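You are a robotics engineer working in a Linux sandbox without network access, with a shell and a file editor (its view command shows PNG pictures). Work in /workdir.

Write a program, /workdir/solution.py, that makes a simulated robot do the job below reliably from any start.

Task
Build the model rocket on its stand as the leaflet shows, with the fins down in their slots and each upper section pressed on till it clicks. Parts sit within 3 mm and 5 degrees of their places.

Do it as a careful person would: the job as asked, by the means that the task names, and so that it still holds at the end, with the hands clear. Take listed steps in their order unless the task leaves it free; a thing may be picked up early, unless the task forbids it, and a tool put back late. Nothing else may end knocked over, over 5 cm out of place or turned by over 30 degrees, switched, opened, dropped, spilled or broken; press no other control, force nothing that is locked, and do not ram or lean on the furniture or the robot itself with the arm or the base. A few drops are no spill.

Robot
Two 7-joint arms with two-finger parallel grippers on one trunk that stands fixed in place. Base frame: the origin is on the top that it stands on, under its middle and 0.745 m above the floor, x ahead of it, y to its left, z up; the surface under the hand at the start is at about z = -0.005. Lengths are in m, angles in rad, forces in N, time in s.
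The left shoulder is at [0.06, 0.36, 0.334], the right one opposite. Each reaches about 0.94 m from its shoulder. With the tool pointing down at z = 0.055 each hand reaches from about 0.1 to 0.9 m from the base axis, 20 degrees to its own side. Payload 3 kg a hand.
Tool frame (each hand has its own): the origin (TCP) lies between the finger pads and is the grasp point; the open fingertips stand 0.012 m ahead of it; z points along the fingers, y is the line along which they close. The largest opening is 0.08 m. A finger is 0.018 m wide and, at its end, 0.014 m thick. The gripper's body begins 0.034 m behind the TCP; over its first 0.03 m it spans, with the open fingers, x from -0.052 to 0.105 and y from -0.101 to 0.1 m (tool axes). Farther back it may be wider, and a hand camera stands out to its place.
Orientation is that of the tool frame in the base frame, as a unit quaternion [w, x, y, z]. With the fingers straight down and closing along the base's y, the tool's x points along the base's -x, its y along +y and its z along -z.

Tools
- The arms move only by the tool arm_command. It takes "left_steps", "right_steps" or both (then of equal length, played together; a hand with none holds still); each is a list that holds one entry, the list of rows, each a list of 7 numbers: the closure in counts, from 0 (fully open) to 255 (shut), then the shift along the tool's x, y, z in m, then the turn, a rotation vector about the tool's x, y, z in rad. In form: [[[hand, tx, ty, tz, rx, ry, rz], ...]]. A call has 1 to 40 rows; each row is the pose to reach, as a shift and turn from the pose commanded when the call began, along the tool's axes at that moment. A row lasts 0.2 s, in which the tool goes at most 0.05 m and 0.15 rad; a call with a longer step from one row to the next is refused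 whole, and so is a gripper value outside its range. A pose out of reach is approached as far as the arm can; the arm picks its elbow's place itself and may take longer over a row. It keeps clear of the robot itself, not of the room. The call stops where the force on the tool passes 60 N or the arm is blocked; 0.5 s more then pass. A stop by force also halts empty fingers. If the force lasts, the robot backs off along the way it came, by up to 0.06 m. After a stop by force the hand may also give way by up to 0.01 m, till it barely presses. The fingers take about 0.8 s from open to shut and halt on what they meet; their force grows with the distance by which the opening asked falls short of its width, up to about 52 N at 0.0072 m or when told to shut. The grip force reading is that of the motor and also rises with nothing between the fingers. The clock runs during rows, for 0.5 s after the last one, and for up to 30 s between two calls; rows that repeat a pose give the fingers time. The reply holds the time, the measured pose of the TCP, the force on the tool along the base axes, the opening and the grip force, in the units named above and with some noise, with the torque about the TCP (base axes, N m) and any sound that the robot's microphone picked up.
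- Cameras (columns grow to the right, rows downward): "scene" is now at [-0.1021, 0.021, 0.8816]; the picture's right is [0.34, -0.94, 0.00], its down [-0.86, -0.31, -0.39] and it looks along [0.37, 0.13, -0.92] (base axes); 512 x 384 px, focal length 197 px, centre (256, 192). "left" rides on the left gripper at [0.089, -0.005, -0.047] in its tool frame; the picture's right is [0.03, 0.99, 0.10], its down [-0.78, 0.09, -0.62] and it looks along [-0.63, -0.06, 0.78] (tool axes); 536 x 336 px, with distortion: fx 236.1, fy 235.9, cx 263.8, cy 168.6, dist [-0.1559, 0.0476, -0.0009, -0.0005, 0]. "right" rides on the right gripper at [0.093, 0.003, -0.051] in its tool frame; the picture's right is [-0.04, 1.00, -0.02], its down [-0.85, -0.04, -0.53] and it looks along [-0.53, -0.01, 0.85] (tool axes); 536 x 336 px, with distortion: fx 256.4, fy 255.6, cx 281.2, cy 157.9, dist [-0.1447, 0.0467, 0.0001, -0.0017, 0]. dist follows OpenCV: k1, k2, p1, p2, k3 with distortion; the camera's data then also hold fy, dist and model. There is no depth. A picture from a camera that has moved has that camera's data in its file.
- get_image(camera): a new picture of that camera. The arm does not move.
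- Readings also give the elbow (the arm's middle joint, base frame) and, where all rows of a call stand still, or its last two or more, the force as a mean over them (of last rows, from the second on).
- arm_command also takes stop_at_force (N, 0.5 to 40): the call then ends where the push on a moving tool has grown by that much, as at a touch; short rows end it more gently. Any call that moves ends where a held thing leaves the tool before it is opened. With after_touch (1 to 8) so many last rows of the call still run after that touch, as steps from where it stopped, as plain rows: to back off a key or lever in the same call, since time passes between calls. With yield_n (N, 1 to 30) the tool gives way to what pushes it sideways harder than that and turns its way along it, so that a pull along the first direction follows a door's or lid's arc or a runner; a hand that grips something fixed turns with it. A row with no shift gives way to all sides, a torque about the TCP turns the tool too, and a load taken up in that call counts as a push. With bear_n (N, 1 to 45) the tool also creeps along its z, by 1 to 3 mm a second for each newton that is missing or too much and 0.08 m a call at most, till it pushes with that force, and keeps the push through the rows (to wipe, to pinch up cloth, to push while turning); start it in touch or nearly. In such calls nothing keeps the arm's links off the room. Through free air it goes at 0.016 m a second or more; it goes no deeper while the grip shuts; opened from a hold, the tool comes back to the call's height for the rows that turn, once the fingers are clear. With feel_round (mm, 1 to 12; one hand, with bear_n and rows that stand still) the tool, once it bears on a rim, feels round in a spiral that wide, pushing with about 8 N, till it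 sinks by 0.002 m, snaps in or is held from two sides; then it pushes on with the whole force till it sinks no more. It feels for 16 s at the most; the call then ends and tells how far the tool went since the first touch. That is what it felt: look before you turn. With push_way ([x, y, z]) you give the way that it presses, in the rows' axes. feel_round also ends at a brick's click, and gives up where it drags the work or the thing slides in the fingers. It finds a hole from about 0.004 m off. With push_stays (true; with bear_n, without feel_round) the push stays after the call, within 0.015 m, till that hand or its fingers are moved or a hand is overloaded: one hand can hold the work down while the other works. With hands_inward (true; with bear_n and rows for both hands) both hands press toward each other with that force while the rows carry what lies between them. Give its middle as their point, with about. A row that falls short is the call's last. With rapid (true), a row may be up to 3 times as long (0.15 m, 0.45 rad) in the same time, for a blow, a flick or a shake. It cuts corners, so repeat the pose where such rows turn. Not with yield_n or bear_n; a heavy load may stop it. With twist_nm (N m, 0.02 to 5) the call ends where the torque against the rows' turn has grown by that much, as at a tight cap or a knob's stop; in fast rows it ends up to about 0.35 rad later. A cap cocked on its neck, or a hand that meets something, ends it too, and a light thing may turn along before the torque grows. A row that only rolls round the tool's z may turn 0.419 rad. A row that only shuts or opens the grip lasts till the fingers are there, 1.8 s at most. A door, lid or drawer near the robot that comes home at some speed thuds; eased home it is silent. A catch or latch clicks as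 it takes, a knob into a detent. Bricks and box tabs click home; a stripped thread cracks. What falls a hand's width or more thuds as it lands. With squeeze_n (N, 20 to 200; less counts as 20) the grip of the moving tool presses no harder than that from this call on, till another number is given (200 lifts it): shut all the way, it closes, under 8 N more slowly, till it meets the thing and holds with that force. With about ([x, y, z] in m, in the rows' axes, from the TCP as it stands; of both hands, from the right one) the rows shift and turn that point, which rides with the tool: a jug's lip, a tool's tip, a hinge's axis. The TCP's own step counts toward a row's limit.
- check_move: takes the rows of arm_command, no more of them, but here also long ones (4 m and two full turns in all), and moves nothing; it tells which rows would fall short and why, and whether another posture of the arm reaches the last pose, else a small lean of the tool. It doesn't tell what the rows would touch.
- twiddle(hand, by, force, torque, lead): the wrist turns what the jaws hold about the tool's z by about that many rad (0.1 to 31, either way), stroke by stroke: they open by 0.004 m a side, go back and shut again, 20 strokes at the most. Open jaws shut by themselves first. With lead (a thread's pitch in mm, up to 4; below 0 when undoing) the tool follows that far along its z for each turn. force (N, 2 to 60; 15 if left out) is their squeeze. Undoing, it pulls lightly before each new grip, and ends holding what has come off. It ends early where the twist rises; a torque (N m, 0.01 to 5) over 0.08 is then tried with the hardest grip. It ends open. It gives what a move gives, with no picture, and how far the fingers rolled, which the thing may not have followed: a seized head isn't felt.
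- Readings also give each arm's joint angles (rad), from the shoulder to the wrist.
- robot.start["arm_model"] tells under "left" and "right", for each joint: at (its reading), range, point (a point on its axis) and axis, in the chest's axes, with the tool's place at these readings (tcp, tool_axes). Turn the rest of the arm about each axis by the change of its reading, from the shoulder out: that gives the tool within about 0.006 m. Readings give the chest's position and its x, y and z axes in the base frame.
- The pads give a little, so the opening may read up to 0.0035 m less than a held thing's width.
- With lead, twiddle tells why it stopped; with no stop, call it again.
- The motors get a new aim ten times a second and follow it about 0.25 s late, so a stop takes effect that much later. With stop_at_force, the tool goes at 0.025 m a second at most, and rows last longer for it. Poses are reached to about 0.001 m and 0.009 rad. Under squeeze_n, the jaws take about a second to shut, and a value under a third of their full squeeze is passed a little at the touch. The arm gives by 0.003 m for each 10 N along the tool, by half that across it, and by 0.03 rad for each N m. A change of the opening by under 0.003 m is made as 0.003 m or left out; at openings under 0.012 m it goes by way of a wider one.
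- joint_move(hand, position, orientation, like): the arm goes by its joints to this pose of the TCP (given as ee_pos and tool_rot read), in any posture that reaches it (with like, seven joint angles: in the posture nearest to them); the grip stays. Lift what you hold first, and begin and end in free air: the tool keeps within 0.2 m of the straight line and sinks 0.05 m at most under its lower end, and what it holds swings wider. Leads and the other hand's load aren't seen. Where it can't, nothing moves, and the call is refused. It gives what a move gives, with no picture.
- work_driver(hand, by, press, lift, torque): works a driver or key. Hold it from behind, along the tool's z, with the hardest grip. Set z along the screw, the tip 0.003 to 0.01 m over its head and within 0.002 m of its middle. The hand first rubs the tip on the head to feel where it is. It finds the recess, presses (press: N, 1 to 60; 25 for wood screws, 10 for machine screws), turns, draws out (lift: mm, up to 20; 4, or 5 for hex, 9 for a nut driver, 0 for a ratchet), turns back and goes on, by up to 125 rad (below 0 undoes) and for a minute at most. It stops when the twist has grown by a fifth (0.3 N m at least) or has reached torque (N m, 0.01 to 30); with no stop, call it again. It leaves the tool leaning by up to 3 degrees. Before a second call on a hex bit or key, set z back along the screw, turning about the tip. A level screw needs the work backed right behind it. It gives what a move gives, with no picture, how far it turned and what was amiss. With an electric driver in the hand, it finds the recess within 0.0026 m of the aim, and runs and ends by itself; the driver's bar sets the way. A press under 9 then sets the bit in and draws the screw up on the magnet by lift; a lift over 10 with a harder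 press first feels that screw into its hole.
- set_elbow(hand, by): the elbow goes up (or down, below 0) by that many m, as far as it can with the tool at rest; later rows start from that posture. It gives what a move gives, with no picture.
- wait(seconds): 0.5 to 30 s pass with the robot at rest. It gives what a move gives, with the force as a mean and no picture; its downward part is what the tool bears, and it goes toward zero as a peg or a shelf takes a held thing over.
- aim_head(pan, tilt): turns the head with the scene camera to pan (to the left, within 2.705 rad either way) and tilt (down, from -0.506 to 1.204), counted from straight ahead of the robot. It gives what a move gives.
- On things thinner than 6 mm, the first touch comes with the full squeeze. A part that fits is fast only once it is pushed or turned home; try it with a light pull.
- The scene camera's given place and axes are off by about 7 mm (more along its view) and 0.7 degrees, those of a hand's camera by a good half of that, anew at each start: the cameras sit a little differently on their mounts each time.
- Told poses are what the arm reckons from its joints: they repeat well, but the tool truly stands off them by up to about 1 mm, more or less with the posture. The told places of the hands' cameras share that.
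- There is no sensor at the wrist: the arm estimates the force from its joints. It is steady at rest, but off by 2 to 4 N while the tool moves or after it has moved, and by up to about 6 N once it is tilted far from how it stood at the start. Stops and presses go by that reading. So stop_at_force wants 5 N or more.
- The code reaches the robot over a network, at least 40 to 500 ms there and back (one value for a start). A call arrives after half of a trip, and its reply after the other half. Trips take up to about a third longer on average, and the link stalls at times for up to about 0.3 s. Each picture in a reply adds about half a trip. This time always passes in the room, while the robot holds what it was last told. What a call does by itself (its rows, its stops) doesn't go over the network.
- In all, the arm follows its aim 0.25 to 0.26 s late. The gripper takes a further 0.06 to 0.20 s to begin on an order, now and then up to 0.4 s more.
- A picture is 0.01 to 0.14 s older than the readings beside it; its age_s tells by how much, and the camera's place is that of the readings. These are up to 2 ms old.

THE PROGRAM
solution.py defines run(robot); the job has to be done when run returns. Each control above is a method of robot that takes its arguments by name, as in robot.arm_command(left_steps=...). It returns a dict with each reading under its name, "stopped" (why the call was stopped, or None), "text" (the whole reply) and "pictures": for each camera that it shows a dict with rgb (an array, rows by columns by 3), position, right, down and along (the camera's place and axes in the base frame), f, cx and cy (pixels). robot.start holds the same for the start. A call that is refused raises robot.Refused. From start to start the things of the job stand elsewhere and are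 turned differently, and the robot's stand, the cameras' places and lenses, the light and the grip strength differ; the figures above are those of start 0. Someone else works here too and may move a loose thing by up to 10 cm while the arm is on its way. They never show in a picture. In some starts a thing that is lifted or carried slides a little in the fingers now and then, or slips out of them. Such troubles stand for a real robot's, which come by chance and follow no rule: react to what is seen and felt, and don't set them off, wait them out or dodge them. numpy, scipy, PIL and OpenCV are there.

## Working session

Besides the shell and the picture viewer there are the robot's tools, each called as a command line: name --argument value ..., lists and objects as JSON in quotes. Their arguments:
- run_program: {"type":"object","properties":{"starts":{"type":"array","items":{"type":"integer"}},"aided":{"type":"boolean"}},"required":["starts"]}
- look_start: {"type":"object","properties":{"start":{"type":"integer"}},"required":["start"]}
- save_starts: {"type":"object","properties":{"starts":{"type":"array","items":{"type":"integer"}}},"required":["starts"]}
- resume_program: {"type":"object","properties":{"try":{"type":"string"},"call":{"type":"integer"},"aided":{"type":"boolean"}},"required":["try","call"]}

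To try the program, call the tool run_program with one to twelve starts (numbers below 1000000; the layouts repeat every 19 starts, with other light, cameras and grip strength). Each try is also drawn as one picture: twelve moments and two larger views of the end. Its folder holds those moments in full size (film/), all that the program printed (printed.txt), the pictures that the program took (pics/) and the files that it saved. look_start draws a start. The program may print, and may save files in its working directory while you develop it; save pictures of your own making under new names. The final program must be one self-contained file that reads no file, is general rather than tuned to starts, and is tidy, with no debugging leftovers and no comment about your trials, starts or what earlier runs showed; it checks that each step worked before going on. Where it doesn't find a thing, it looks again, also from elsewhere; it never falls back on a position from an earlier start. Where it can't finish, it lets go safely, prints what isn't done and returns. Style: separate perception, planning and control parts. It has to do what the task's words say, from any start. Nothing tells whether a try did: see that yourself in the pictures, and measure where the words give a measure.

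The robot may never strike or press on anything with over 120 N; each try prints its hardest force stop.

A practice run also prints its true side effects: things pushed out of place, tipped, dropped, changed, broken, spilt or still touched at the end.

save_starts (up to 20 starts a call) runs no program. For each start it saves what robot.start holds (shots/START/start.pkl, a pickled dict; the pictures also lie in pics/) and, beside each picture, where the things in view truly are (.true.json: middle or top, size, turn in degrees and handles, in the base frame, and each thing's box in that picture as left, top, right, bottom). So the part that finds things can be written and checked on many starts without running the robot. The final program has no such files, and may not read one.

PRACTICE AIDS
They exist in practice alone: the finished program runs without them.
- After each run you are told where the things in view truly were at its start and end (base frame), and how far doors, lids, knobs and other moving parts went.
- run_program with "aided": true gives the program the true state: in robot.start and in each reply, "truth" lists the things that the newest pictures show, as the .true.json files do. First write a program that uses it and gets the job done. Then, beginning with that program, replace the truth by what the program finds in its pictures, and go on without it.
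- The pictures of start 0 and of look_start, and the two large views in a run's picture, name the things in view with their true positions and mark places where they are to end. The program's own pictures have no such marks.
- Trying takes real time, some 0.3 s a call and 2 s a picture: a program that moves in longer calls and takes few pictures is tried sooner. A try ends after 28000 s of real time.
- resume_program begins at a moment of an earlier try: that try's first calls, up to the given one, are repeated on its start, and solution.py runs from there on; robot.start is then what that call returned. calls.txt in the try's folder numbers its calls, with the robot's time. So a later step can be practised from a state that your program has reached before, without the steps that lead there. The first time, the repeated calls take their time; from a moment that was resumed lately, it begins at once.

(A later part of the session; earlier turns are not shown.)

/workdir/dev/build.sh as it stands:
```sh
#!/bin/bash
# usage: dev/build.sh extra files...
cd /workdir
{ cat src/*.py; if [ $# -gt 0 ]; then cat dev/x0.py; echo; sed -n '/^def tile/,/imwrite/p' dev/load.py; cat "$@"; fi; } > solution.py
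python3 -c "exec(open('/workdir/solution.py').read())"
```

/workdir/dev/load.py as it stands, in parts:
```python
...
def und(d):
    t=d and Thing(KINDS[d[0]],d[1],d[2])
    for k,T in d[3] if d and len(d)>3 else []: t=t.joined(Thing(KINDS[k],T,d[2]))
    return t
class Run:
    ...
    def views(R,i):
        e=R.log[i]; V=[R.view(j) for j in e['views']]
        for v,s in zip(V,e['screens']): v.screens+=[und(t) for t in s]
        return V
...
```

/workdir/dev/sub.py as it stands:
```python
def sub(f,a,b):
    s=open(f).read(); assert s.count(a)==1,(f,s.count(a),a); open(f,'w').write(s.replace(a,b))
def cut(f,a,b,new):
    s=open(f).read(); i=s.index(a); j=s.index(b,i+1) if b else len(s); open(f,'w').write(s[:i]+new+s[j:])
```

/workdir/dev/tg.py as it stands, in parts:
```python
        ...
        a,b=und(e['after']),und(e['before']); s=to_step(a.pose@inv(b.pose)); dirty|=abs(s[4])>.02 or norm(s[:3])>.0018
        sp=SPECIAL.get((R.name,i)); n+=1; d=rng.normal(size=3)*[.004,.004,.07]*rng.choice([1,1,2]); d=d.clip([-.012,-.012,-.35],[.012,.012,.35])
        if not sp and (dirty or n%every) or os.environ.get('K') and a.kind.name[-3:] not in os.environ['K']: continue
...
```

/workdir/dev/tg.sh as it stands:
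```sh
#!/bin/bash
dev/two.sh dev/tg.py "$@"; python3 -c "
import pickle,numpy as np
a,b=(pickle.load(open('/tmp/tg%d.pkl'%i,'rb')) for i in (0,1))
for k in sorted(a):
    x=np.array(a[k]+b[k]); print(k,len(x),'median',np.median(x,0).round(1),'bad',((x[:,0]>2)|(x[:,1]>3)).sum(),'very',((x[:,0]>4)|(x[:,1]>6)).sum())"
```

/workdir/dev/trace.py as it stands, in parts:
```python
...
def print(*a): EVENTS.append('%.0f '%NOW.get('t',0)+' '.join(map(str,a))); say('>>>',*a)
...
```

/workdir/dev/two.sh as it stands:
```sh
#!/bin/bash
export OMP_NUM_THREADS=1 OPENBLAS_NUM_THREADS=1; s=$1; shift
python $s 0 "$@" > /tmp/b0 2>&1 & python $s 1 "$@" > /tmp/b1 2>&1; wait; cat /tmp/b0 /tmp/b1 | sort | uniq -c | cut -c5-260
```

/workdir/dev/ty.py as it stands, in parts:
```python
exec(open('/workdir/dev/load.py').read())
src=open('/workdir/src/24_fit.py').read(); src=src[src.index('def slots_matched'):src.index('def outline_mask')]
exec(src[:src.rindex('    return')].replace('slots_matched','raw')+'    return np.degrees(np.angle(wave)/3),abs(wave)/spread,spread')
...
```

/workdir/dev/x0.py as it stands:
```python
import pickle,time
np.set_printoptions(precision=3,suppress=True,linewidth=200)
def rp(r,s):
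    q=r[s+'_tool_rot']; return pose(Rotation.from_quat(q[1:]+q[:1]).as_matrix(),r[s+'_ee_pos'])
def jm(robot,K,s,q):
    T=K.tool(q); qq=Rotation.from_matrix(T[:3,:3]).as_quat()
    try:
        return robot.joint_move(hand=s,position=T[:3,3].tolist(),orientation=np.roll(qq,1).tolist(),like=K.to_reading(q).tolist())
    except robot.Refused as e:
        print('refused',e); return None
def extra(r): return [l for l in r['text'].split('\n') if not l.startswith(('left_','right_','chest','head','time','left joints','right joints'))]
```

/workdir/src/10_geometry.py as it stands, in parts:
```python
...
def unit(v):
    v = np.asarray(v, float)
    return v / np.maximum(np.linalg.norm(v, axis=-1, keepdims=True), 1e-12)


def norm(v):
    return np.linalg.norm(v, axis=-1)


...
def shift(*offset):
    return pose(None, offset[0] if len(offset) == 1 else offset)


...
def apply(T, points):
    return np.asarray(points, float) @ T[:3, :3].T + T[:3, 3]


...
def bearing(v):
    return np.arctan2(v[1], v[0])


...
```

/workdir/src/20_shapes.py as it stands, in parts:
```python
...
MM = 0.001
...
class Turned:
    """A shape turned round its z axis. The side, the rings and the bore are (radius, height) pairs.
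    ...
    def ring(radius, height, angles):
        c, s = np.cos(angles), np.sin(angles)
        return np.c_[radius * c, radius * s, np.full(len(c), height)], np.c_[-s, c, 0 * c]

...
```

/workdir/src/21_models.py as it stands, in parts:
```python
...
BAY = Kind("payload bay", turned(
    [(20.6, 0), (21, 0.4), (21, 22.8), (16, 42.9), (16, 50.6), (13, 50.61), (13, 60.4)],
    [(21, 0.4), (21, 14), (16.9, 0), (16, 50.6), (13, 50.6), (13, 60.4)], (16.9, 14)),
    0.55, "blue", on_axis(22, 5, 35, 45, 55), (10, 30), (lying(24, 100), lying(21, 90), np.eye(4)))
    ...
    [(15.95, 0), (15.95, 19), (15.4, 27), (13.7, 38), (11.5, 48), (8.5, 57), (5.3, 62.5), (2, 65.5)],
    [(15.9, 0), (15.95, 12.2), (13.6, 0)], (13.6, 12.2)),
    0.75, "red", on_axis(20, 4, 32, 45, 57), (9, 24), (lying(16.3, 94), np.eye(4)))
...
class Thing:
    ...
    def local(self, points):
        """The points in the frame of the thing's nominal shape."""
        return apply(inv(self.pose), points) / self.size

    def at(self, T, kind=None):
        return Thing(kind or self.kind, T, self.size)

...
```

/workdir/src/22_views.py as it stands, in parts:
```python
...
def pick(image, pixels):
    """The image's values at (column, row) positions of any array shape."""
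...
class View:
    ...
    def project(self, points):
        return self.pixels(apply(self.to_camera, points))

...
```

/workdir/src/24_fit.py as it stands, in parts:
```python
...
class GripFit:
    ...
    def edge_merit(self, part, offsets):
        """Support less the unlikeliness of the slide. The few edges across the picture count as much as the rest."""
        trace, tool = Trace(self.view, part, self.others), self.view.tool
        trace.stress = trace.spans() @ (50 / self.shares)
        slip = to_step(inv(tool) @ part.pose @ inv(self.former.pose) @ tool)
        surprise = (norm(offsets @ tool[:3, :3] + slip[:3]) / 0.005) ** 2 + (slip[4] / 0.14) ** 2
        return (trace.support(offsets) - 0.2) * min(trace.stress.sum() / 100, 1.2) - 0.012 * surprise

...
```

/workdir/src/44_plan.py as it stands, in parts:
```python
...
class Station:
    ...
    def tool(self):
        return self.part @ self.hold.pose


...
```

View /workdir/v/a.png

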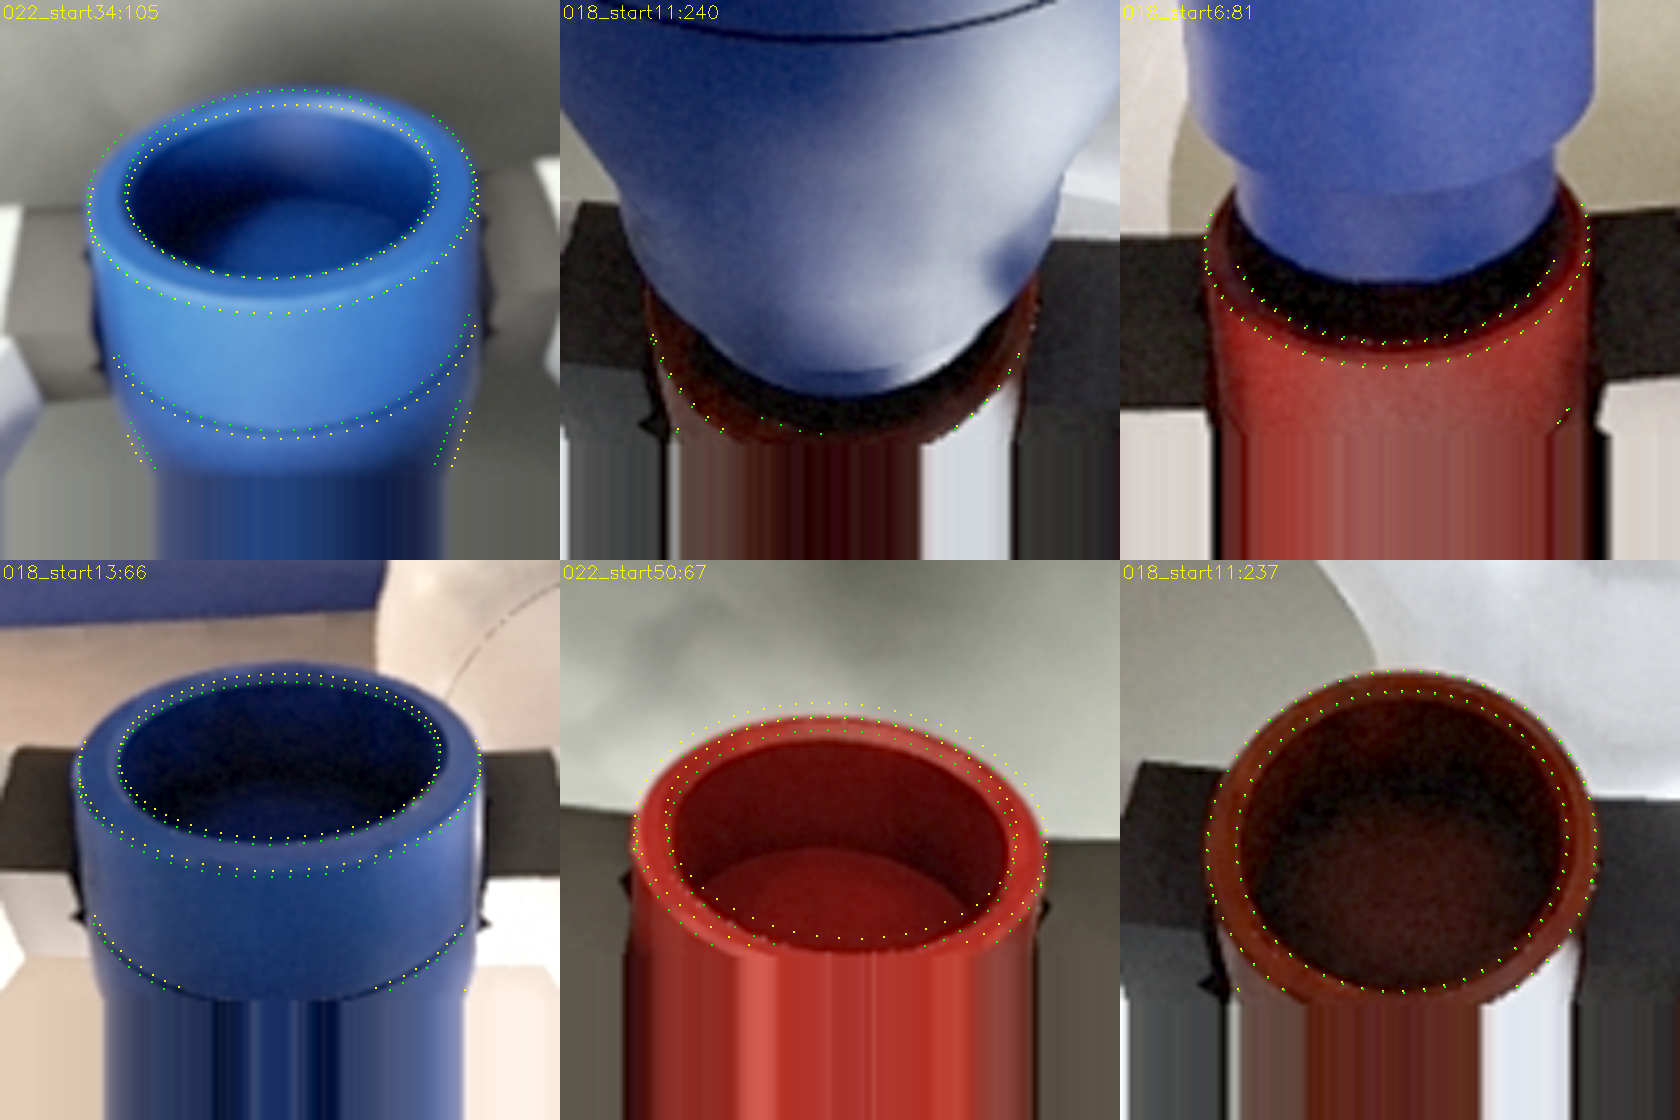

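```bash
cd /workdir && export OMP_NUM_THREADS=1 OPENBLAS_NUM_THREADS=1 && grep -H "SLID" runs/*/say.txt | sed 's/runs.//; s/.say.txt//; s/clar.*//' | grep -v "022_\|020_start2[57].*\(tube\|bay\)" | cut -c1-110; cat > /tmp/a.py <<'E'
exec(open('/workdir/dev/load.py').read())
out=collections.defaultdict(list)
for f in sorted(glob.glob('runs/02[02]*/log.pkl')+glob.glob('runs/018*/log.pkl')):
    R=Run(f.split('/')[1]); seen=set()
    for i,e in enumerate(R.log):
        if e['what']!='in_hand' or e['name'] in seen or e['name'] not in('payload bay','nose cone','body tube'): continue
        seen.add(e['name']); v=R.views(i)[0]; a=und(e['after']); w=a.at(v.tool@a.pose); sh=w.kind.shape
        if unit(w.local(v.eye))[2]>-.25: continue
        ang=bearing(w.local(v.eye))+np.r_[np.linspace(1.3,1.55,8)]; Rr=np.arange(sh.bore[0]*1000-1.5,sh.radius*1000+1.5,.1); res=[]
        for sg in (ang,2*bearing(w.local(v.eye))-ang):
            p=np.array([pick(v.tones,v.project(apply(w.scaled,Turned.ring(r*MM,0,sg)[0]))).mean(0) for r in Rr]); d=norm(p[4:]-p[:-4]); r=Rr[2:-2]; m=r<(sh.bore[0]+sh.radius)*500
            res.append((r[m][d[m].argmax()],r[~m][d[~m].argmax()]))
        out[e['name']].append('%.1f/%.1f'%tuple(np.mean(res,0)))
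for k in out: print(k,*out[k])
E
python3 /tmp/a.py
```

```text
019_start23: 590.7 in_hand 62 fin SLID [0.6, 0.0, 0.2] [-0.0, 1.1, -0.0] 
020_start24: 748.2 in_hand 51 body tube SLID [0.8, 0.0, 0.5] [-0.0, -0.5, -0.1] 
020_start27: 723.2 in_hand 53 fin SLID [1.7, -0.2, 0.4] [-0.1, 0.5, -0.0] 
021_start29: 190.3 in_hand 10 fin can SLID [2.3, 0.1, -1.4] [-0.0, 1.8, 0.0] 
021_start31: 457.8 in_hand 36 fin SLID [4.3, -0.1, -7.5] [0.0, -1.6, -0.0] 
021_start31: 544.2 in_hand 48 fin SLID [0.0, -0.0, -1.2] [-0.1, -0.2, -0.0] 
021_start31: 568.2 in_hand 54 fin SLID [0.8, 0.0, -2.4] [-0.0, -0.3, -0.0] 
021_start31: 624.5 in_hand 60 fin SLID [0.3, -0.1, -2.1] [0.1, -3.0, -0.0] 
021_start31:1062.1 in_hand 101 payload bay SLID [-0.1, -0.0, -0.4] [-0.0, -2.5, -0.0] 
021_start31:1264.2 in_hand 122 nose cone SLID [-0.1, -0.0, -0.6] [0.0, 1.6, -0.0] 
021_start33:1282.9 in_hand 112 payload bay SLID [-0.8, 0.1, -4.0] [-0.0, 9.3, 0.0] 
payload bay 16.9/20.8 17.4/21.4 17.3/21.2 16.8/21.4 17.2/21.3 17.0/20.8 17.2/20.7 16.6/21.0
nose cone 13.1/16.0 13.6/16.1 13.1/15.9 13.8/15.9 13.3/15.9 14.2/15.7 13.0/15.9 13.1/15.9
body tube 18.7/21.1 18.7/21.1 18.6/21.0
```

```bash
cd /workdir && cat > /tmp/e.py <<'E'
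exec(open('/workdir/dev/sub.py').read())
f='src/21_models.py'
sub(f,"[(20.6, 0), (21, 0.4), (21, 22.8)","[(20.8, 0), (21, 0.4), (21, 22.8)")
sub(f,"[(21, 0.4), (21, 14), (16.9, 0), (16, 50.6), (13, 50.6), (13, 60.4)], (16.9, 14))","[(20.8, 0), (21, 14), (17, 0), (16, 50.6), (13, 50.6), (13, 60.4)], (17, 14))")
sub(f,"(13.6, 0)], (13.6, 12.2))","(13.3, 0)], (13.3, 12.2))")
sub('src/24_fit.py',"(slip[4] / 0.14) ** 2","(slip[4] / 0.09) ** 2")
sub('dev/tg.py',"[.004,.004,.07]","[.004,.004,.05]")
E
python3 /tmp/e.py; dev/tg.sh 2 | grep -v " [ab] 0\.[0-9] mm"; head -c 900 dev/tb.py
```

```text
  1 018_start13 49 fin real  2.6 mm 1.3 deg True  merit got 1.21 ref 1.09
  1 020_start26 41 payload bay real  0.8 mm 3.2 deg True  merit got 0.58 ref 0.52
  1 021_start33 112 payload bay real a 2.4 mm 11.1 deg True  merit got 1.14 ref 0.99
  1 022_start35 77 nose cone real 73 0.8 mm 0.1 deg False  merit got 0.68 ref 0.53
  1 022_start35 79 nose cone real 73 0.7 mm 0.0 deg False  merit got 0.71 ref 0.55
  1 022_start50 67 nose cone real b 1.5 mm 0.7 deg True  merit got 1.03 ref 0.73
('real', 'body tube') 24 median [0. 0.] bad 0 very 0
('real', 'fin') 165 median [0. 0.] bad 1 very 0
('real', 'fin can') 37 median [0. 0.] bad 0 very 0
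('real', 'nose cone') 23 median [0.4 0.1] bad 0 very 0
('real', 'payload bay') 21 median [0.3 0.3] bad 2 very 1
('slid', 'body tube') 24 median [0.2 0.2] bad 1 very 0
('slid', 'fin') 165 median [0.8 0.5] bad 30 very 3
('slid', 'fin can') 37 median [0.1 0.1] bad 0 very 0
('slid', 'nose cone') 23 median [0.9 1. ] bad 8 very 3
('slid', 'payload bay') 21 median [0.5 0.6] bad 4 very 1
# margins of the first survey: best true and best false candidate of each kind
exec(open('/workdir/dev/load.py').read())
TN={'rocket stand':STAND,'fin can':CAN,'body tube':TUBE,'payload bay':BAY,'nose cone':CONE,'fin holder':HOLDER,'rocket fin':FIN}
def cases():
    for f in SETS:
        def g(f=f):
            st,V,T,cal=dataset(f,('raised','survey')); return V,[(t.kind,t.middle) for t in T],cal['z']
        yield f.split('/')[-2],g
    for name in sorted(os.listdir('/workdir/runs')):
        if name[:3]>='018' and os.path.exists(f'/workdir/runs/{name}/log.pkl'):
            def g(name=name):
                R=Run(name); V=R.views(0); L=[t for v in V for t in v.truth or [] if t['name'] in TN]
                if not L:
                    S=R.scene([i for i,e in enumerate(R.log) if e['what']=='gauge'][0]); return V,[(t.kind,t.middle) for t in S.things.values()],S.floor
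                r
```

```bash
cd /workdir && export OMP_NUM_THREADS=1 OPENBLAS_NUM_THREADS=1 && grep -n "peck\|reach\|entered" runs/018_start11/say.txt | cut -c1-110 | head -34; for r in runs/01[89]_* runs/02*; do echo -n "$r "; grep -o "pecks \[[^]]*\]" $r/printed.txt | head -1; done | grep pecks | sed 's/.*runs.//'
```

```text
018_start1 pecks [0, 1, 1]
018_start11 pecks [0, 0, 24, 0, 16, 0, 0, 0, 0]
018_start13 pecks [0, 0, 0, 2, 0, 0, 0]
018_start6 pecks [0, 2, 0, 0, 4, 0, 0]
019_start21 pecks [0, 1, 4]
019_start23 pecks [0, 1, 1, 0]
020_start25 pecks [0, 0]
020_start26 pecks [0, 0]
021_start28 pecks [0]
021_start29 pecks [0, 0, 2, 1]
021_start31 pecks [0, 0, 1, 0, 0, 0, 0]
021_start33 pecks [0, 3, 3, 1, 0, 0]
022_start34 pecks [0, 0, 0, 0, 0, 0]
022_start35 pecks [0, 0, 0, 0, 1, 0, 17]
022_start36 pecks [0, 2, 0, 0, 0, 0, 0]
022_start50 pecks [0, 0, 0, 1, 0, 0, 0]grep: runs/018_start11/say.txt: No such file or directory
```

```bash
cd /workdir && (timeout 560 dev/two.sh dev/tb.py > /tmp/tb.txt 2>&1); cut -c1-200 /tmp/tb.txt | tail -45
```

```text
(no output)
```

```bash
cd /workdir; ps aux | grep "dev/t" | grep -v grep | cut -c1-150; cat /tmp/b0 /tmp/b1 | cut -c1-200 | tail -40; ls runs/018_start11; grep -n "peck\|reach\|entered" runs/018_start11/printed.txt | cut -c1-110 | head -40
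```

```text
007_start0   41s dz  0.2 lder 1.18/0.27 tand 1.04/0.49 tube 0.95/0.52 cone 1.03/0.48  bay 1.09/0.00  can 0.86/0.00  []
007_start6   34s dz  2.3 lder 1.21/0.00 tand 1.00/0.35 tube 1.00/0.46 cone 1.00/0.49  bay 1.06/0.27  can 1.10/0.00  []
009_start11  36s dz  0.4 lder 1.19/0.39 tand 0.94/0.35 tube 1.02/0.19 cone 0.98/0.43  bay 0.82/0.35  can 1.03/0.27  []
009_start14  36s dz -0.2 lder 1.12/0.26 tand 1.07/0.45 tube 1.05/0.17 cone 0.99/0.59  bay 1.26/0.27  can 1.02/0.00  []
009_start17  39s dz  0.1 lder 1.11/0.34 tand 1.03/0.36 tube 1.02/0.49 cone 1.10/0.52  bay 1.10/0.00  can 1.01/0.50  []
009_start3   33s dz  1.2 lder 1.06/0.50 tand 1.09/0.00 tube 0.93/0.24 cone 1.13/0.35  bay 1.07/0.22  can 0.95/0.39  []
009_start8   36s dz  1.5 lder 1.12/0.00 tand 0.96/0.44 tube 1.04/0.38 cone 1.02/0.70  bay 0.95/0.26  can 0.99/0.42  []
018_start11  39s dz  1.4 lder 1.18/0.36 tand 0.96/0.37 tube 1.00/0.22 cone 0.97/0.56  bay 0.81/0.33  can 1.06/0.23  []
018_start6   33s dz  4.9 lder 1.20/0.00 tand 0.99/0.32 tube 1.00/0.50 cone 0.99/0.55  bay 1.05/0.25  can 1.05/0.00  []
019_start22  59s dz  1.4 lder 0.97/0.36 tand 0.99/0.00 tube 0.91/0.34 cone 1.09/0.64  bay 1.01/0.20  can 0.83/0.80  []
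019_start24  61s dz  5.0 lder 0.80/0.46 tand 0.71/0.46 tube 0.99/0.61 cone 1.00/0.46  bay 0.85/0.35  can 0.83/0.86 MISS ['stand', 'fin can', 'fin 3']
020_start25  36s dz  5.0 lder 1.11/0.00 tand 0.96/0.40 tube 0.97/0.51 cone 1.00/0.44  bay 0.97/0.25  can 1.08/0.25  []
020_start27  42s dz  1.1 lder 1.12/0.00 tand 1.07/0.37 tube 0.94/0.19 cone 1.02/0.47  bay 0.93/0.28  can 0.93/0.46  []
007_start1   35s dz -0.3 lder 1.21/0.42 tand 0.98/0.62 tube 0.94/0.27 cone 1.17/0.34  bay 1.00/0.21  can 0.90/0.62  []
009_start10  34s dz -0.3 lder 1.24/0.28 tand 1.04/0.35 tube 1.05/0.31 cone 0.98/0.58  bay 1.23/0.23  can 0.97/0.00  []
009_start13  39s dz  0.1 lder 1.10/0.27 tand 1.04/0.46 tube 1.10/0.37 cone 1.13/0.46  bay 1.16/0.32  can 0.97/0.36  []
009_start16  37s dz  0.7 lder 1.11/0.00 tand 1.02/0.48 tube 0.93/0.36 cone 1.10/0.42  bay 0.86/0.20  can 0.94/0.00  []
009_start2   35s dz -0.7 lder 1.16/0.16 tand 1.06/0.46 tube 1.02/0.50 cone 1.08/0.43  bay 0.89/0.27  can 1.00/0.42  []
009_start5   43s dz  0.7 lder 1.16/0.19 tand 1.01/0.45 tube 1.10/0.39 cone 1.08/0.34  bay 1.16/0.35  can 0.91/0.40  []
018_start1   35s dz  1.8 lder 1.15/0.40 tand 0.98/0.51 tube 0.93/0.28 cone 1.15/0.33  bay 1.08/0.26  can 0.88/0.64  []
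018_start13  45s dz  0.6 lder 1.08/0.15 tand 1.02/0.48 tube 1.09/0.45 cone 1.21/0.47  bay 1.15/0.44  can 0.97/0.25  []
019_start21  38s dz  1.1 lder 1.14/0.00 tand 1.02/0.42 tube 0.96/0.28 cone 1.06/0.52  bay 0.88/0.26  can 0.88/0.38  []
019_start23  37s dz -0.1 lder 1.10/0.00 tand 1.09/0.42 tube 1.04/0.28 cone 1.01/0.68  bay 1.03/0.30  can 0.98/0.00  []
020_start24  41s dz -0.9 lder 1.14/0.00 tand 0.96/0.55 tube 1.10/0.49 cone 1.09/0.53  bay 1.16/0.30  can 0.90/0.39  []
020_start26  40s dz  0.2 lder 1.15/0.15 tand 1.00/0.54 tube 0.87/0.26 cone 1.14/0.56  bay 1.11/0.00  can 0.99/0.53  []
021_start28  34s dz  0.7 lder 1.12/0.15 tand 0.93/0.62 tube 0.97/0.31 cone 1.05/0.57  bay 0.63/0.69  can 0.93/0.00 MISS ['payload bay']
021_start31  28s dz  1.4 lder 1.09/0.34 tand 1.06/0.39 tube 1.03/0.55 cone 1.07/0.55  bay 1.15/0.12  can 1.07/0.00  []
calls.txt
film
film.png
fit0.jpg
fit1.jpg
fit10.jpg
fit2.jpg
fit3.jpg
fit4.jpg
fit5.jpg
fit6.jpg
fit7.jpg
fit8.jpg
fit9.jpg
log.pkl
pics
printed.txt
solution.py
5:  95.8 --- reach call 42 fin can left lean -10 hold 0.3 cost 3.1 
16: 155.8   entered [0.1, 0.4, -6.6]
23: 174.6 --- reach call 84 fin 1 left lean 18 hold 0.3 cost 1.5 
32: 224.2    reply 111 ["left hand out of reach, approached as far as the arm can: row 8 (row 8: the arm would
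33: 226.4 >>> Trying again: the left arm does not reach that far.
38: 245.7 --- reach call 123 fin 1 left lean 8 hold 0.7 cost 3.9 
43: 276.8    check left hand would fall short: row 1 (row 1: the arm would meet the robot's body; short by 0.0
45: 281.4    check left hand would fall short: row 1 (row 1: the arm would meet the robot's body; short by 0.0
47: 285.8    check left hand would fall short: row 1 (row 1: the arm would meet the robot's body; short by 0.0
49: 290.1    check left hand would fall short: row 1 (row 1: the arm would meet the robot's body; short by 0.0
55: 310.2 --- reach call 166 fin 1 left lean -2 hold 2.8 cost 10.0 
74: 398.4   peck [0.6, -0.6, 2.1] seen [1.1, -0.2, 2.3] miss [-1.4, -0.8, 0.0]
77: 407.4   peck [1.5, 1.5, 2.0] seen [0.8, 2.4, 1.7] miss [-0.5, 1.2, 0.0]
80: 416.3   peck [1.2, 1.0, 1.8] seen [1.1, 0.0, 1.5] miss [-0.2, -0.7, 0.0]
83: 425.2   peck [1.0, 0.6, 1.6] seen [1.1, 1.0, 2.0] miss [-0.2, -0.0, 0.0]
86: 434.3   peck [1.5, 0.9, 2.0] seen [1.8, 1.0, 2.3] miss [0.2, 0.0, 0.0]
89: 443.0   peck [0.9, 1.5, 2.2] seen [0.3, 1.1, 2.0] miss [-1.1, 0.4, 0.0]
92: 451.9   peck [1.4, 1.7, 2.0] seen [1.9, 1.9, 1.7] miss [0.7, 0.6, 0.0]
95: 461.0   peck [1.3, 1.0, 1.9] seen [1.3, 1.1, 2.5] miss [-0.2, 0.2, 0.0]
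98: 470.0   peck [2.1, 1.2, 2.3] seen [1.9, 1.0, 1.8] miss [0.6, -0.1, 0.0]
101: 479.0   peck [1.2, 0.5, 2.0] seen [1.6, 0.9, 1.7] miss [-0.0, -0.4, 0.0]
104: 488.1   peck [1.8, 1.6, 1.7] seen [1.2, 0.9, 2.3] miss [-0.7, -0.0, 0.0]
107: 496.9   peck [1.4, 1.3, 2.1] seen [1.1, 1.1, 1.9] miss [-0.3, 0.4, 0.0]
110: 510.3   peck [1.0, 1.5, 2.0] seen [0.9, 1.5, 1.9] miss [0.1, 0.7, 0.0]
113: 519.1   peck [2.2, 1.0, 1.8] seen [2.8, 1.8, 1.6] miss [2.0, -0.1, 0.0]
116: 532.5   peck [1.9, 0.4, 1.7] seen [1.5, -0.1, 1.3] miss [0.4, -0.9, 0.0]
119: 541.7   peck [1.4, 0.8, 1.1] seen [1.6, 1.1, 1.7] miss [0.5, 0.2, 0.0]
122: 550.4   peck [1.5, 0.4, 1.8] seen [1.6, 0.3, 1.5] miss [0.5, -0.6, 0.0]
125: 559.3   peck [1.3, 0.1, 1.6] seen [1.2, 0.0, 1.6] miss [-0.6, -0.6, 0.0]
128: 568.2   peck [2.4, 1.1, 1.6] seen [2.6, 1.4, 1.7] miss [1.2, -0.1, 0.0]
131: 577.2   peck [0.8, 0.9, 1.7] seen [0.8, 1.0, 1.8] miss [-0.1, 0.4, 0.0]
134: 586.3   peck [1.6, 0.7, 1.8] seen [1.0, 1.7, 1.5] miss [0.3, 0.8, 0.0]
137: 595.4   peck [1.3, 1.0, 1.4] seen [0.6, 0.4, 2.0] miss [-1.2, 0.1, 0.0]
140: 604.6   peck [0.8, 1.0, 2.0] seen [0.8, 1.2, 1.8] miss [-0.6, 0.5, 0.0]
143: 613.5   peck [2.2, -0.5, 1.7] seen [2.1, -0.5, 2.2] miss [-0.5, -1.0, 0.0]
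144: 619.0    reply 367 ["left hand out of reach, approached as far as the arm can: row 3 (row 3: the arm woul
145: 621.0 >>> Trying again: the left arm does not reach that far.
150: 638.1 --- reach call 378 fin 1 left lean 18 hold 2.8 cost 12.3 
163: 706.8    check left hand would fall short: row 1 (row 1: the arm would meet the robot's body; short by 0.
165: 711.3    check left hand would fall short: row 1 (row 1: the arm would meet the robot's body; short by 0.
```

```bash
cd /workdir && pkill -f dev/tb.py; dev/build.sh dev/trace.py && wc -l solution.py
```

```text
3139 solution.py
```

run_program --starts '[49,51,40,44]' --aided true

```text
start 49: the program ran to its end; ended at 99 s after 51 calls; force stops 0; side effects: none; picture: runs/023_start49/film.png
truly, at the start (base frame, m): rocket stand middle [0.086, -0.198, 0.028], turned -20.0 degrees; fin can middle [0.131, 0.115, 0.021], turned -172.0 degrees; body tube middle [0.378, 0.047, 0.013], turned -89.0 degrees; payload bay middle [0.268, 0.154, 0.011], turned -68.0 degrees; nose cone middle [0.218, 0.068, 0.007], turned 175.0 degrees; leaflet middle [0.554, -0.208, 0.119], turned -88.0 degrees; leaflet middle [0.559, -0.643, 0.119], turned -88.0 degrees; planet carrier middle [0.404, -0.572, 0.006], turned -87.0 degrees; ring gear middle [0.288, -0.514, 0.007], turned -139.0 degrees; fin holder middle [0.325, -0.183, 0.002], turned -82.0 degrees; gearbox bridge middle [0.378, -0.781, -0.004], turned -79.0 degrees; leaflet middle [0.56, 0.24, 0.119], turned 103.0 degrees; gearbox base middle [0.216, -0.701, 0.019], turned -34.0 degrees; deck nut middle [0.785, -0.321, -0.001], turned 132.0 degrees
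truly, at the end (base frame, m): rocket stand middle [0.086, -0.198, 0.028], turned -20.0 degrees; fin can middle [0.131, 0.115, 0.021], turned -172.0 degrees; body tube middle [0.378, 0.047, 0.013], turned -89.0 degrees; ring gear middle [0.288, -0.514, 0.007], turned -139.0 degrees
t 99 cpu 46 calls 51 pics 11 pecks None mem 582
Traceback (most recent call last):
  File "solution.py", line 3135, in run
    try: _run(robot)
         ~~~~^^^^^^^
  File "solution.py", line 2982, in run
    builder.build()
    ~~~~~~~~~~~~~^^
  File "solution.py", line 2869, in build
    self.body.explore()
    ~~~~~~~~~~~~~~~~~^^
  File "solution.py", line 2517, in explore
    views = self.stereo_views(scene.rocket.middle)
  File "solution.py", line 2527, in stereo_views
    for aside in shift(np.array([(0, 0.09, 0), (0, -0.09, 0), (0.08, 0, 0), (-0.08, 0, 0)])):
                 ~~~~~^^^^^^^^^^^^^^^^^^^^^^^^^^^^^^^^^^^^^^^^^^^^^^^^^^^^^^^^^^^^^^^^^^^^^^
  File "solution.py", line 51, in shift
    return pose(None, offset[0] if len(offset) == 1 else offset)
  File "solution.py", line 46, in pose
    T[:3, 3] = position
    ~^^^^^^^
ValueError: could not broadcast input array from shape (4,3) into shape (3,)

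start 51: the program ran to its end; ended at 112 s after 47 calls; force stops 0; side effects: none; picture: runs/023_start51/film.png
truly, at the start (base frame, m): rocket stand middle [0.17, -0.243, 0.034], turned -1.0 degrees; fin can middle [0.236, 0.122, 0.027], turned 112.0 degrees; rocket fin middle [0.272, -0.166, 0.025], turned -9.0 degrees; body tube middle [0.058, 0.166, 0.019], turned -139.0 degrees; payload bay middle [0.376, -0.025, 0.017], turned 148.0 degrees; nose cone middle [0.162, -0.027, 0.012], turned 55.0 degrees; leaflet middle [0.565, -0.094, 0.129], turned -85.0 degrees; leaflet middle [0.616, -0.532, 0.129], turned -85.0 degrees; planet carrier middle [0.417, -0.477, 0.01], turned -130.0 degrees; ring gear middle [0.296, -0.493, 0.011], turned -44.0 degrees; deck nut middle [0.783, -0.192, 0.004], turned 87.0 degrees; gearbox bridge middle [0.458, -0.588, 0.001], turned -99.0 degrees; gearbox base middle [0.3, -0.689, 0.026], turned -103.0 degrees; fin holder middle [0.281, -0.118, 0.006], turned -99.0 degrees
truly, at the end (base frame, m): rocket stand middle [0.17, -0.243, 0.034], turned -1.0 degrees; fin can middle [0.236, 0.122, 0.027], turned 112.0 degrees; rocket fin middle [0.272, -0.166, 0.025], turned -9.0 degrees; body tube middle [0.058, 0.166, 0.019], turned -139.0 degrees; nose cone middle [0.162, -0.027, 0.012], turned 55.0 degrees; fin holder middle [0.281, -0.118, 0.006], turned -99.0 degrees; ring gear middle [0.296, -0.493, 0.011], turned -44.0 degrees; planet carrier middle [0.417, -0.477, 0.01], turned -130.0 degrees; leaflet middle [0.565, -0.094, 0.129], turned -85.0 degrees
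t 111 cpu 40 calls 47 pics 11 pecks None mem 581
Traceback (most recent call last):
  File "solution.py", line 3135, in run
    try: _run(robot)
         ~~~~^^^^^^^
  File "solution.py", line 2982, in run
    builder.build()
    ~~~~~~~~~~~~~^^
  File "solution.py", line 2869, in build
    self.body.explore()
    ~~~~~~~~~~~~~~~~~^^
  File "solution.py", line 2517, in explore
    views = self.stereo_views(scene.rocket.middle)
  File "solution.py", line 2527, in stereo_views
    for aside in shift(np.array([(0, 0.09, 0), (0, -0.09, 0), (0.08, 0, 0), (-0.08, 0, 0)])):
                 ~~~~~^^^^^^^^^^^^^^^^^^^^^^^^^^^^^^^^^^^^^^^^^^^^^^^^^^^^^^^^^^^^^^^^^^^^^^
  File "solution.py", line 51, in shift
    return pose(None, offset[0] if len(offset) == 1 else offset)
  File "solution.py", line 46, in pose
    T[:3, 3] = position
    ~^^^^^^^
ValueError: could not broadcast input array from shape (4,3) into shape (3,)

start 40: the program ran to its end; ended at 83 s after 41 calls; force stops 0; side effects: none; picture: runs/023_start40/film.png
truly, at the start (base frame, m): rocket stand middle [0.212, 0.236, 0.033], turned -12.0 degrees; fin can middle [0.292, -0.188, 0.026], turned -7.0 degrees; rocket fin middle [0.276, -0.252, 0.025], turned 37.0 degrees; rocket fin middle [0.307, -0.292, 0.025], turned 37.0 degrees; rocket fin middle [0.33, -0.338, 0.025], turned 39.0 degrees; body tube middle [0.421, 0.059, 0.018], turned -69.0 degrees; payload bay middle [0.304, -0.031, 0.016], turned -23.0 degrees; nose cone middle [0.226, -0.105, 0.012], turned -57.0 degrees; leaflet middle [0.604, 0.263, 0.122], turned 49.0 degrees; leaflet middle [0.623, -0.174, 0.122], turned -93.0 degrees; fin holder middle [0.308, -0.291, 0.007], turned -53.0 degrees; planet carrier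 middle [0.419, -0.477, 0.011], turned -140.0 degrees; stub antenna middle [0.83, 0.289, 0.014], turned 93.0 degrees
truly, at the end (base frame, m): rocket stand middle [0.212, 0.236, 0.033], turned -12.0 degrees; fin can middle [0.292, -0.188, 0.026], turned -7.0 degrees; rocket fin middle [0.276, -0.252, 0.025], turned 37.0 degrees; rocket fin middle [0.307, -0.292, 0.025], turned 37.0 degrees; rocket fin middle [0.33, -0.338, 0.025], turned 39.0 degrees; body tube middle [0.421, 0.059, 0.018], turned -69.0 degrees; payload bay middle [0.304, -0.031, 0.016], turned -23.0 degrees; nose cone middle [0.226, -0.105, 0.012], turned -57.0 degrees; leaflet middle [0.604, 0.263, 0.122], turned 49.0 degrees
t 83 cpu 38 calls 41 pics 11 pecks None mem 582
Traceback (most recent call last):
  File "solution.py", line 3135, in run
    try: _run(robot)
         ~~~~^^^^^^^
  File "solution.py", line 2982, in run
    builder.build()
    ~~~~~~~~~~~~~^^
  File "solution.py", line 2869, in build
    self.body.explore()
    ~~~~~~~~~~~~~~~~~^^
  File "solution.py", line 2517, in explore
    views = self.stereo_views(scene.rocket.middle)
  File "solution.py", line 2527, in stereo_views
    for aside in shift(np.array([(0, 0.09, 0), (0, -0.09, 0), (0.08, 0, 0), (-0.08, 0, 0)])):
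                 ~~~~~^^^^^^^^^^^^^^^^^^^^^^^^^^^^^^^^^^^^^^^^^^^^^^^^^^^^^^^^^^^^^^^^^^^^^^
  File "solution.py", line 51, in shift
    return pose(None, offset[0] if len(offset) == 1 else offset)
  File "solution.py", line 46, in pose
    T[:3, 3] = position
    ~^^^^^^^
ValueError: could not broadcast input array from shape (4,3) into shape (3,)

start 44: the program ran to its end; ended at 107 s after 53 calls; force stops 0; side effects: none; picture: runs/023_start44/film.png
truly, at the start (base frame, m): rocket stand middle [0.284, 0.05, 0.032], turned -7.0 degrees; fin can middle [0.111, -0.115, 0.025], turned 28.0 degrees; rocket fin middle [0.29, -0.167, 0.024], turned 2.0 degrees; rocket fin middle [0.287, -0.217, 0.024], turned 1.0 degrees; body tube middle [0.028, 0.187, 0.017], turned -78.0 degrees; payload bay middle [0.114, 0.214, 0.015], turned -100.0 degrees; nose cone middle [0.197, -0.088, 0.01], turned 162.0 degrees; leaflet middle [0.541, -0.002, 0.129], turned -59.0 degrees; leaflet middle [0.318, 0.377, 0.129], turned 121.0 degrees; planet carrier middle [0.576, -0.341, 0.009], turned -81.0 degrees; leaflet middle [0.767, -0.389, 0.129], turned -64.0 degrees; ring gear middle [0.459, -0.458, 0.011], turned -59.0 degrees; fin holder middle [0.288, -0.167, 0.006], turned -89.0 degrees; flight camera middle [0.546, 0.46, 0.007], turned 134.0 degrees; deck plate middle [0.761, 0.177, 0.016], turned -103.0 degrees; stub antenna middle [0.495, 0.522, 0.012], turned 171.0 degrees
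truly, at the end (base frame, m): rocket stand middle [0.284, 0.05, 0.032], turned -7.0 degrees; fin can middle [0.111, -0.115, 0.025], turned 28.0 degrees; rocket fin middle [0.29, -0.117, 0.024], turned 2.0 degrees; rocket fin middle [0.29, -0.167, 0.024], turned 2.0 degrees; rocket fin middle [0.287, -0.217, 0.024], turned 1.0 degrees; body tube middle [0.028, 0.187, 0.017], turned -78.0 degrees; payload bay middle [0.114, 0.214, 0.015], turned -100.0 degrees; nose cone middle [0.197, -0.088, 0.01], turned 162.0 degrees; fin holder middle [0.288, -0.167, 0.006], turned -89.0 degrees; leaflet middle [0.541, -0.002, 0.129], turned -59.0 degrees; leaflet middle [0.318, 0.377, 0.129], turned 121.0 degrees
t 106 cpu 45 calls 53 pics 11 pecks None mem 587
Traceback (most recent call last):
  File "solution.py", line 3135, in run
    try: _run(robot)
         ~~~~^^^^^^^
  File "solution.py", line 2982, in run
    builder.build()
    ~~~~~~~~~~~~~^^
  File "solution.py", line 2869, in build
    self.body.explore()
    ~~~~~~~~~~~~~~~~~^^
  File "solution.py", line 2517, in explore
    views = self.stereo_views(scene.rocket.middle)
  File "solution.py", line 2527, in stereo_views
    for aside in shift(np.array([(0, 0.09, 0), (0, -0.09, 0), (0.08, 0, 0), (-0.08, 0, 0)])):
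                 ~~~~~^^^^^^^^^^^^^^^^^^^^^^^^^^^^^^^^^^^^^^^^^^^^^^^^^^^^^^^^^^^^^^^^^^^^^^
  File "solution.py", line 51, in shift
    return pose(None, offset[0] if len(offset) == 1 else offset)
  File "solution.py", line 46, in pose
    T[:3, 3] = position
    ~^^^^^^^
ValueError: could not broadcast input array from shape (4,3) into shape (3,)
```

```bash
cd /workdir && python3 - <<'E'
exec(open('/workdir/dev/sub.py').read())
sub('src/64_body.py',"for aside in shift(np.array([(0, 0.09, 0), (0, -0.09, 0), (0.08, 0, 0), (-0.08, 0, 0)])):","for aside in (shift(0, 0.09, 0), shift(0, -0.09, 0), shift(0.08, 0, 0), shift(-0.08, 0, 0)):")
E
dev/build.sh dev/trace.py
```

```text
(no output)
```

run_program --starts '[49,51,40,44]' --aided true

```text
start 49: the program ran to its end; ended at 670 s after 448 calls; force stops 0; side effects: none; picture: runs/024_start49/film.png
truly, at the start (base frame, m): rocket stand middle [0.086, -0.198, 0.028], turned -20.0 degrees; fin can middle [0.131, 0.115, 0.021], turned -172.0 degrees; body tube middle [0.378, 0.047, 0.013], turned -89.0 degrees; payload bay middle [0.268, 0.154, 0.011], turned -68.0 degrees; nose cone middle [0.218, 0.068, 0.007], turned 175.0 degrees; leaflet middle [0.554, -0.208, 0.119], turned -88.0 degrees; leaflet middle [0.559, -0.643, 0.119], turned -88.0 degrees; planet carrier middle [0.404, -0.572, 0.006], turned -87.0 degrees; ring gear middle [0.288, -0.514, 0.007], turned -139.0 degrees; fin holder middle [0.325, -0.183, 0.002], turned -82.0 degrees; gearbox bridge middle [0.378, -0.781, -0.004], turned -79.0 degrees; leaflet middle [0.56, 0.24, 0.119], turned 103.0 degrees; gearbox base middle [0.216, -0.701, 0.019], turned -34.0 degrees; deck nut middle [0.785, -0.321, -0.001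], turned 132.0 degrees
truly, at the end (base frame, m): rocket stand middle [0.086, -0.198, 0.028], turned -20.0 degrees; fin can middle [0.086, -0.198, 0.053], turned -71.0 degrees; rocket fin middle [0.12, -0.186, 0.049], turned 19.0 degrees; rocket fin middle [0.059, -0.175, 0.049], turned 139.0 degrees; body tube middle [0.086, -0.198, 0.117], turned 40.0 degrees; payload bay middle [0.086, -0.198, 0.183], turned 30.0 degrees; nose cone middle [0.086, -0.198, 0.234], turned 70.0 degrees
t 670 cpu 88 calls 448 pics 68 pecks [0, 0, 0, 0, 0, 0, 0] mem 582
314 turn_can
343 turn_can
662 The rocket is built.

start 51: the program ran to its end; ended at 830 s after 456 calls; force stops 0; side effects: none; picture: runs/024_start51/film.png
truly, at the start (base frame, m): rocket stand middle [0.17, -0.243, 0.034], turned -1.0 degrees; fin can middle [0.236, 0.122, 0.027], turned 112.0 degrees; rocket fin middle [0.272, -0.166, 0.025], turned -9.0 degrees; body tube middle [0.058, 0.166, 0.019], turned -139.0 degrees; payload bay middle [0.376, -0.025, 0.017], turned 148.0 degrees; nose cone middle [0.162, -0.027, 0.012], turned 55.0 degrees; leaflet middle [0.565, -0.094, 0.129], turned -85.0 degrees; leaflet middle [0.616, -0.532, 0.129], turned -85.0 degrees; planet carrier middle [0.417, -0.477, 0.01], turned -130.0 degrees; ring gear middle [0.296, -0.493, 0.011], turned -44.0 degrees; deck nut middle [0.783, -0.192, 0.004], turned 87.0 degrees; gearbox bridge middle [0.458, -0.588, 0.001], turned -99.0 degrees; gearbox base middle [0.3, -0.689, 0.026], turned -103.0 degrees; fin holder middle [0.281, -0.118, 0.006], turned -99.0 degrees
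truly, at the end (base frame, m): rocket stand middle [0.113, -0.164, 0.034], turned 0.0 degrees; fin can middle [0.113, -0.164, 0.06], turned 153.0 degrees; rocket fin middle [0.096, -0.197, 0.056], turned -117.0 degrees; rocket fin middle [0.093, -0.132, 0.056], turned 123.0 degrees; rocket fin middle [0.151, -0.162, 0.056], turned 3.0 degrees; body tube middle [0.113, -0.164, 0.128], turned 62.0 degrees; payload bay middle [0.113, -0.164, 0.196], turned 11.0 degrees; nose cone middle [0.113, -0.164, 0.25], turned 80.0 degrees
t 830 cpu 83 calls 456 pics 71 pecks [0, 0, 2, 1, 0, 2, 0] mem 586
106 TRUE stand moved [-57.0, 79.0, 0.0]
352 slid fin [0.2, 15.6, 5.6]
380 slid fin [0.2, 3.6, 2.8]
599 slid body tube [3.4, 1.1, -8.8]
821 The rocket is built.

start 40: the program ran to its end; ended at 604 s after 424 calls; force stops 0; side effects: none; picture: runs/024_start40/film.png
truly, at the start (base frame, m): rocket stand middle [0.212, 0.236, 0.033], turned -12.0 degrees; fin can middle [0.292, -0.188, 0.026], turned -7.0 degrees; rocket fin middle [0.276, -0.252, 0.025], turned 37.0 degrees; rocket fin middle [0.307, -0.292, 0.025], turned 37.0 degrees; rocket fin middle [0.33, -0.338, 0.025], turned 39.0 degrees; body tube middle [0.421, 0.059, 0.018], turned -69.0 degrees; payload bay middle [0.304, -0.031, 0.016], turned -23.0 degrees; nose cone middle [0.226, -0.105, 0.012], turned -57.0 degrees; leaflet middle [0.604, 0.263, 0.122], turned 49.0 degrees; leaflet middle [0.623, -0.174, 0.122], turned -93.0 degrees; fin holder middle [0.308, -0.291, 0.007], turned -53.0 degrees; planet carrier middle [0.419, -0.477, 0.011], turned -140.0 degrees; stub antenna middle [0.83, 0.289, 0.014], turned 93.0 degrees
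truly, at the end (base frame, m): rocket stand middle [0.212, 0.236, 0.033], turned -12.0 degrees; fin can middle [0.212, 0.235, 0.057], turned -69.0 degrees; rocket fin middle [0.185, 0.258, 0.053], turned 141.0 degrees; rocket fin middle [0.206, 0.201, 0.053], turned -99.0 degrees; rocket fin middle [0.245, 0.248, 0.053], turned 21.0 degrees; body tube middle [0.212, 0.235, 0.12], turned -30.0 degrees; payload bay middle [0.212, 0.235, 0.185], turned -59.0 degrees; nose cone middle [0.212, 0.235, 0.235], turned -49.0 degrees
t 604 cpu 79 calls 423 pics 67 pecks [0, 0, 0, 1, 0, 0, 0] mem 581
304 put_down
366 slid fin [0.1, 0.3, -44.0]
556 refused
597 The rocket is built.

start 44: the program ran to its end; ended at 724 s after 431 calls; force stops 0; side effects: none; picture: runs/024_start44/film.png
truly, at the start (base frame, m): rocket stand middle [0.284, 0.05, 0.032], turned -7.0 degrees; fin can middle [0.111, -0.115, 0.025], turned 28.0 degrees; rocket fin middle [0.29, -0.167, 0.024], turned 2.0 degrees; rocket fin middle [0.287, -0.217, 0.024], turned 1.0 degrees; body tube middle [0.028, 0.187, 0.017], turned -78.0 degrees; payload bay middle [0.114, 0.214, 0.015], turned -100.0 degrees; nose cone middle [0.197, -0.088, 0.01], turned 162.0 degrees; leaflet middle [0.541, -0.002, 0.129], turned -59.0 degrees; leaflet middle [0.318, 0.377, 0.129], turned 121.0 degrees; planet carrier middle [0.576, -0.341, 0.009], turned -81.0 degrees; leaflet middle [0.767, -0.389, 0.129], turned -64.0 degrees; ring gear middle [0.459, -0.458, 0.011], turned -59.0 degrees; fin holder middle [0.288, -0.167, 0.006], turned -89.0 degrees; flight camera middle [0.546, 0.46, 0.007], turned 134.0 degrees; deck plate middle [0.761, 0.177, 0.016], turned -103.0 degrees;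 stub antenna middle [0.495, 0.522, 0.012], turned 171.0 degrees
truly, at the end (base frame, m): rocket stand middle [0.284, 0.05, 0.032], turned -7.0 degrees; fin can middle [0.284, 0.05, 0.057], turned 39.0 degrees; rocket fin middle [0.261, 0.079, 0.053], turned 129.0 degrees; rocket fin middle [0.319, 0.056, 0.053], turned 9.0 degrees; rocket fin middle [0.27, 0.016, 0.053], turned -111.0 degrees; body tube middle [0.284, 0.05, 0.122], turned -50.0 degrees; payload bay middle [0.284, 0.05, 0.189], turned -30.0 degrees; nose cone middle [0.284, 0.05, 0.241], turned -30.0 degrees
t 724 cpu 87 calls 431 pics 66 pecks [0, 1, 0, 2, 0, 0, 0] mem 586
407 slid fin [1.6, 1.7, -30.8]
516 slid body tube [-0.2, 1.8, 157.0]
716 The rocket is built.
```

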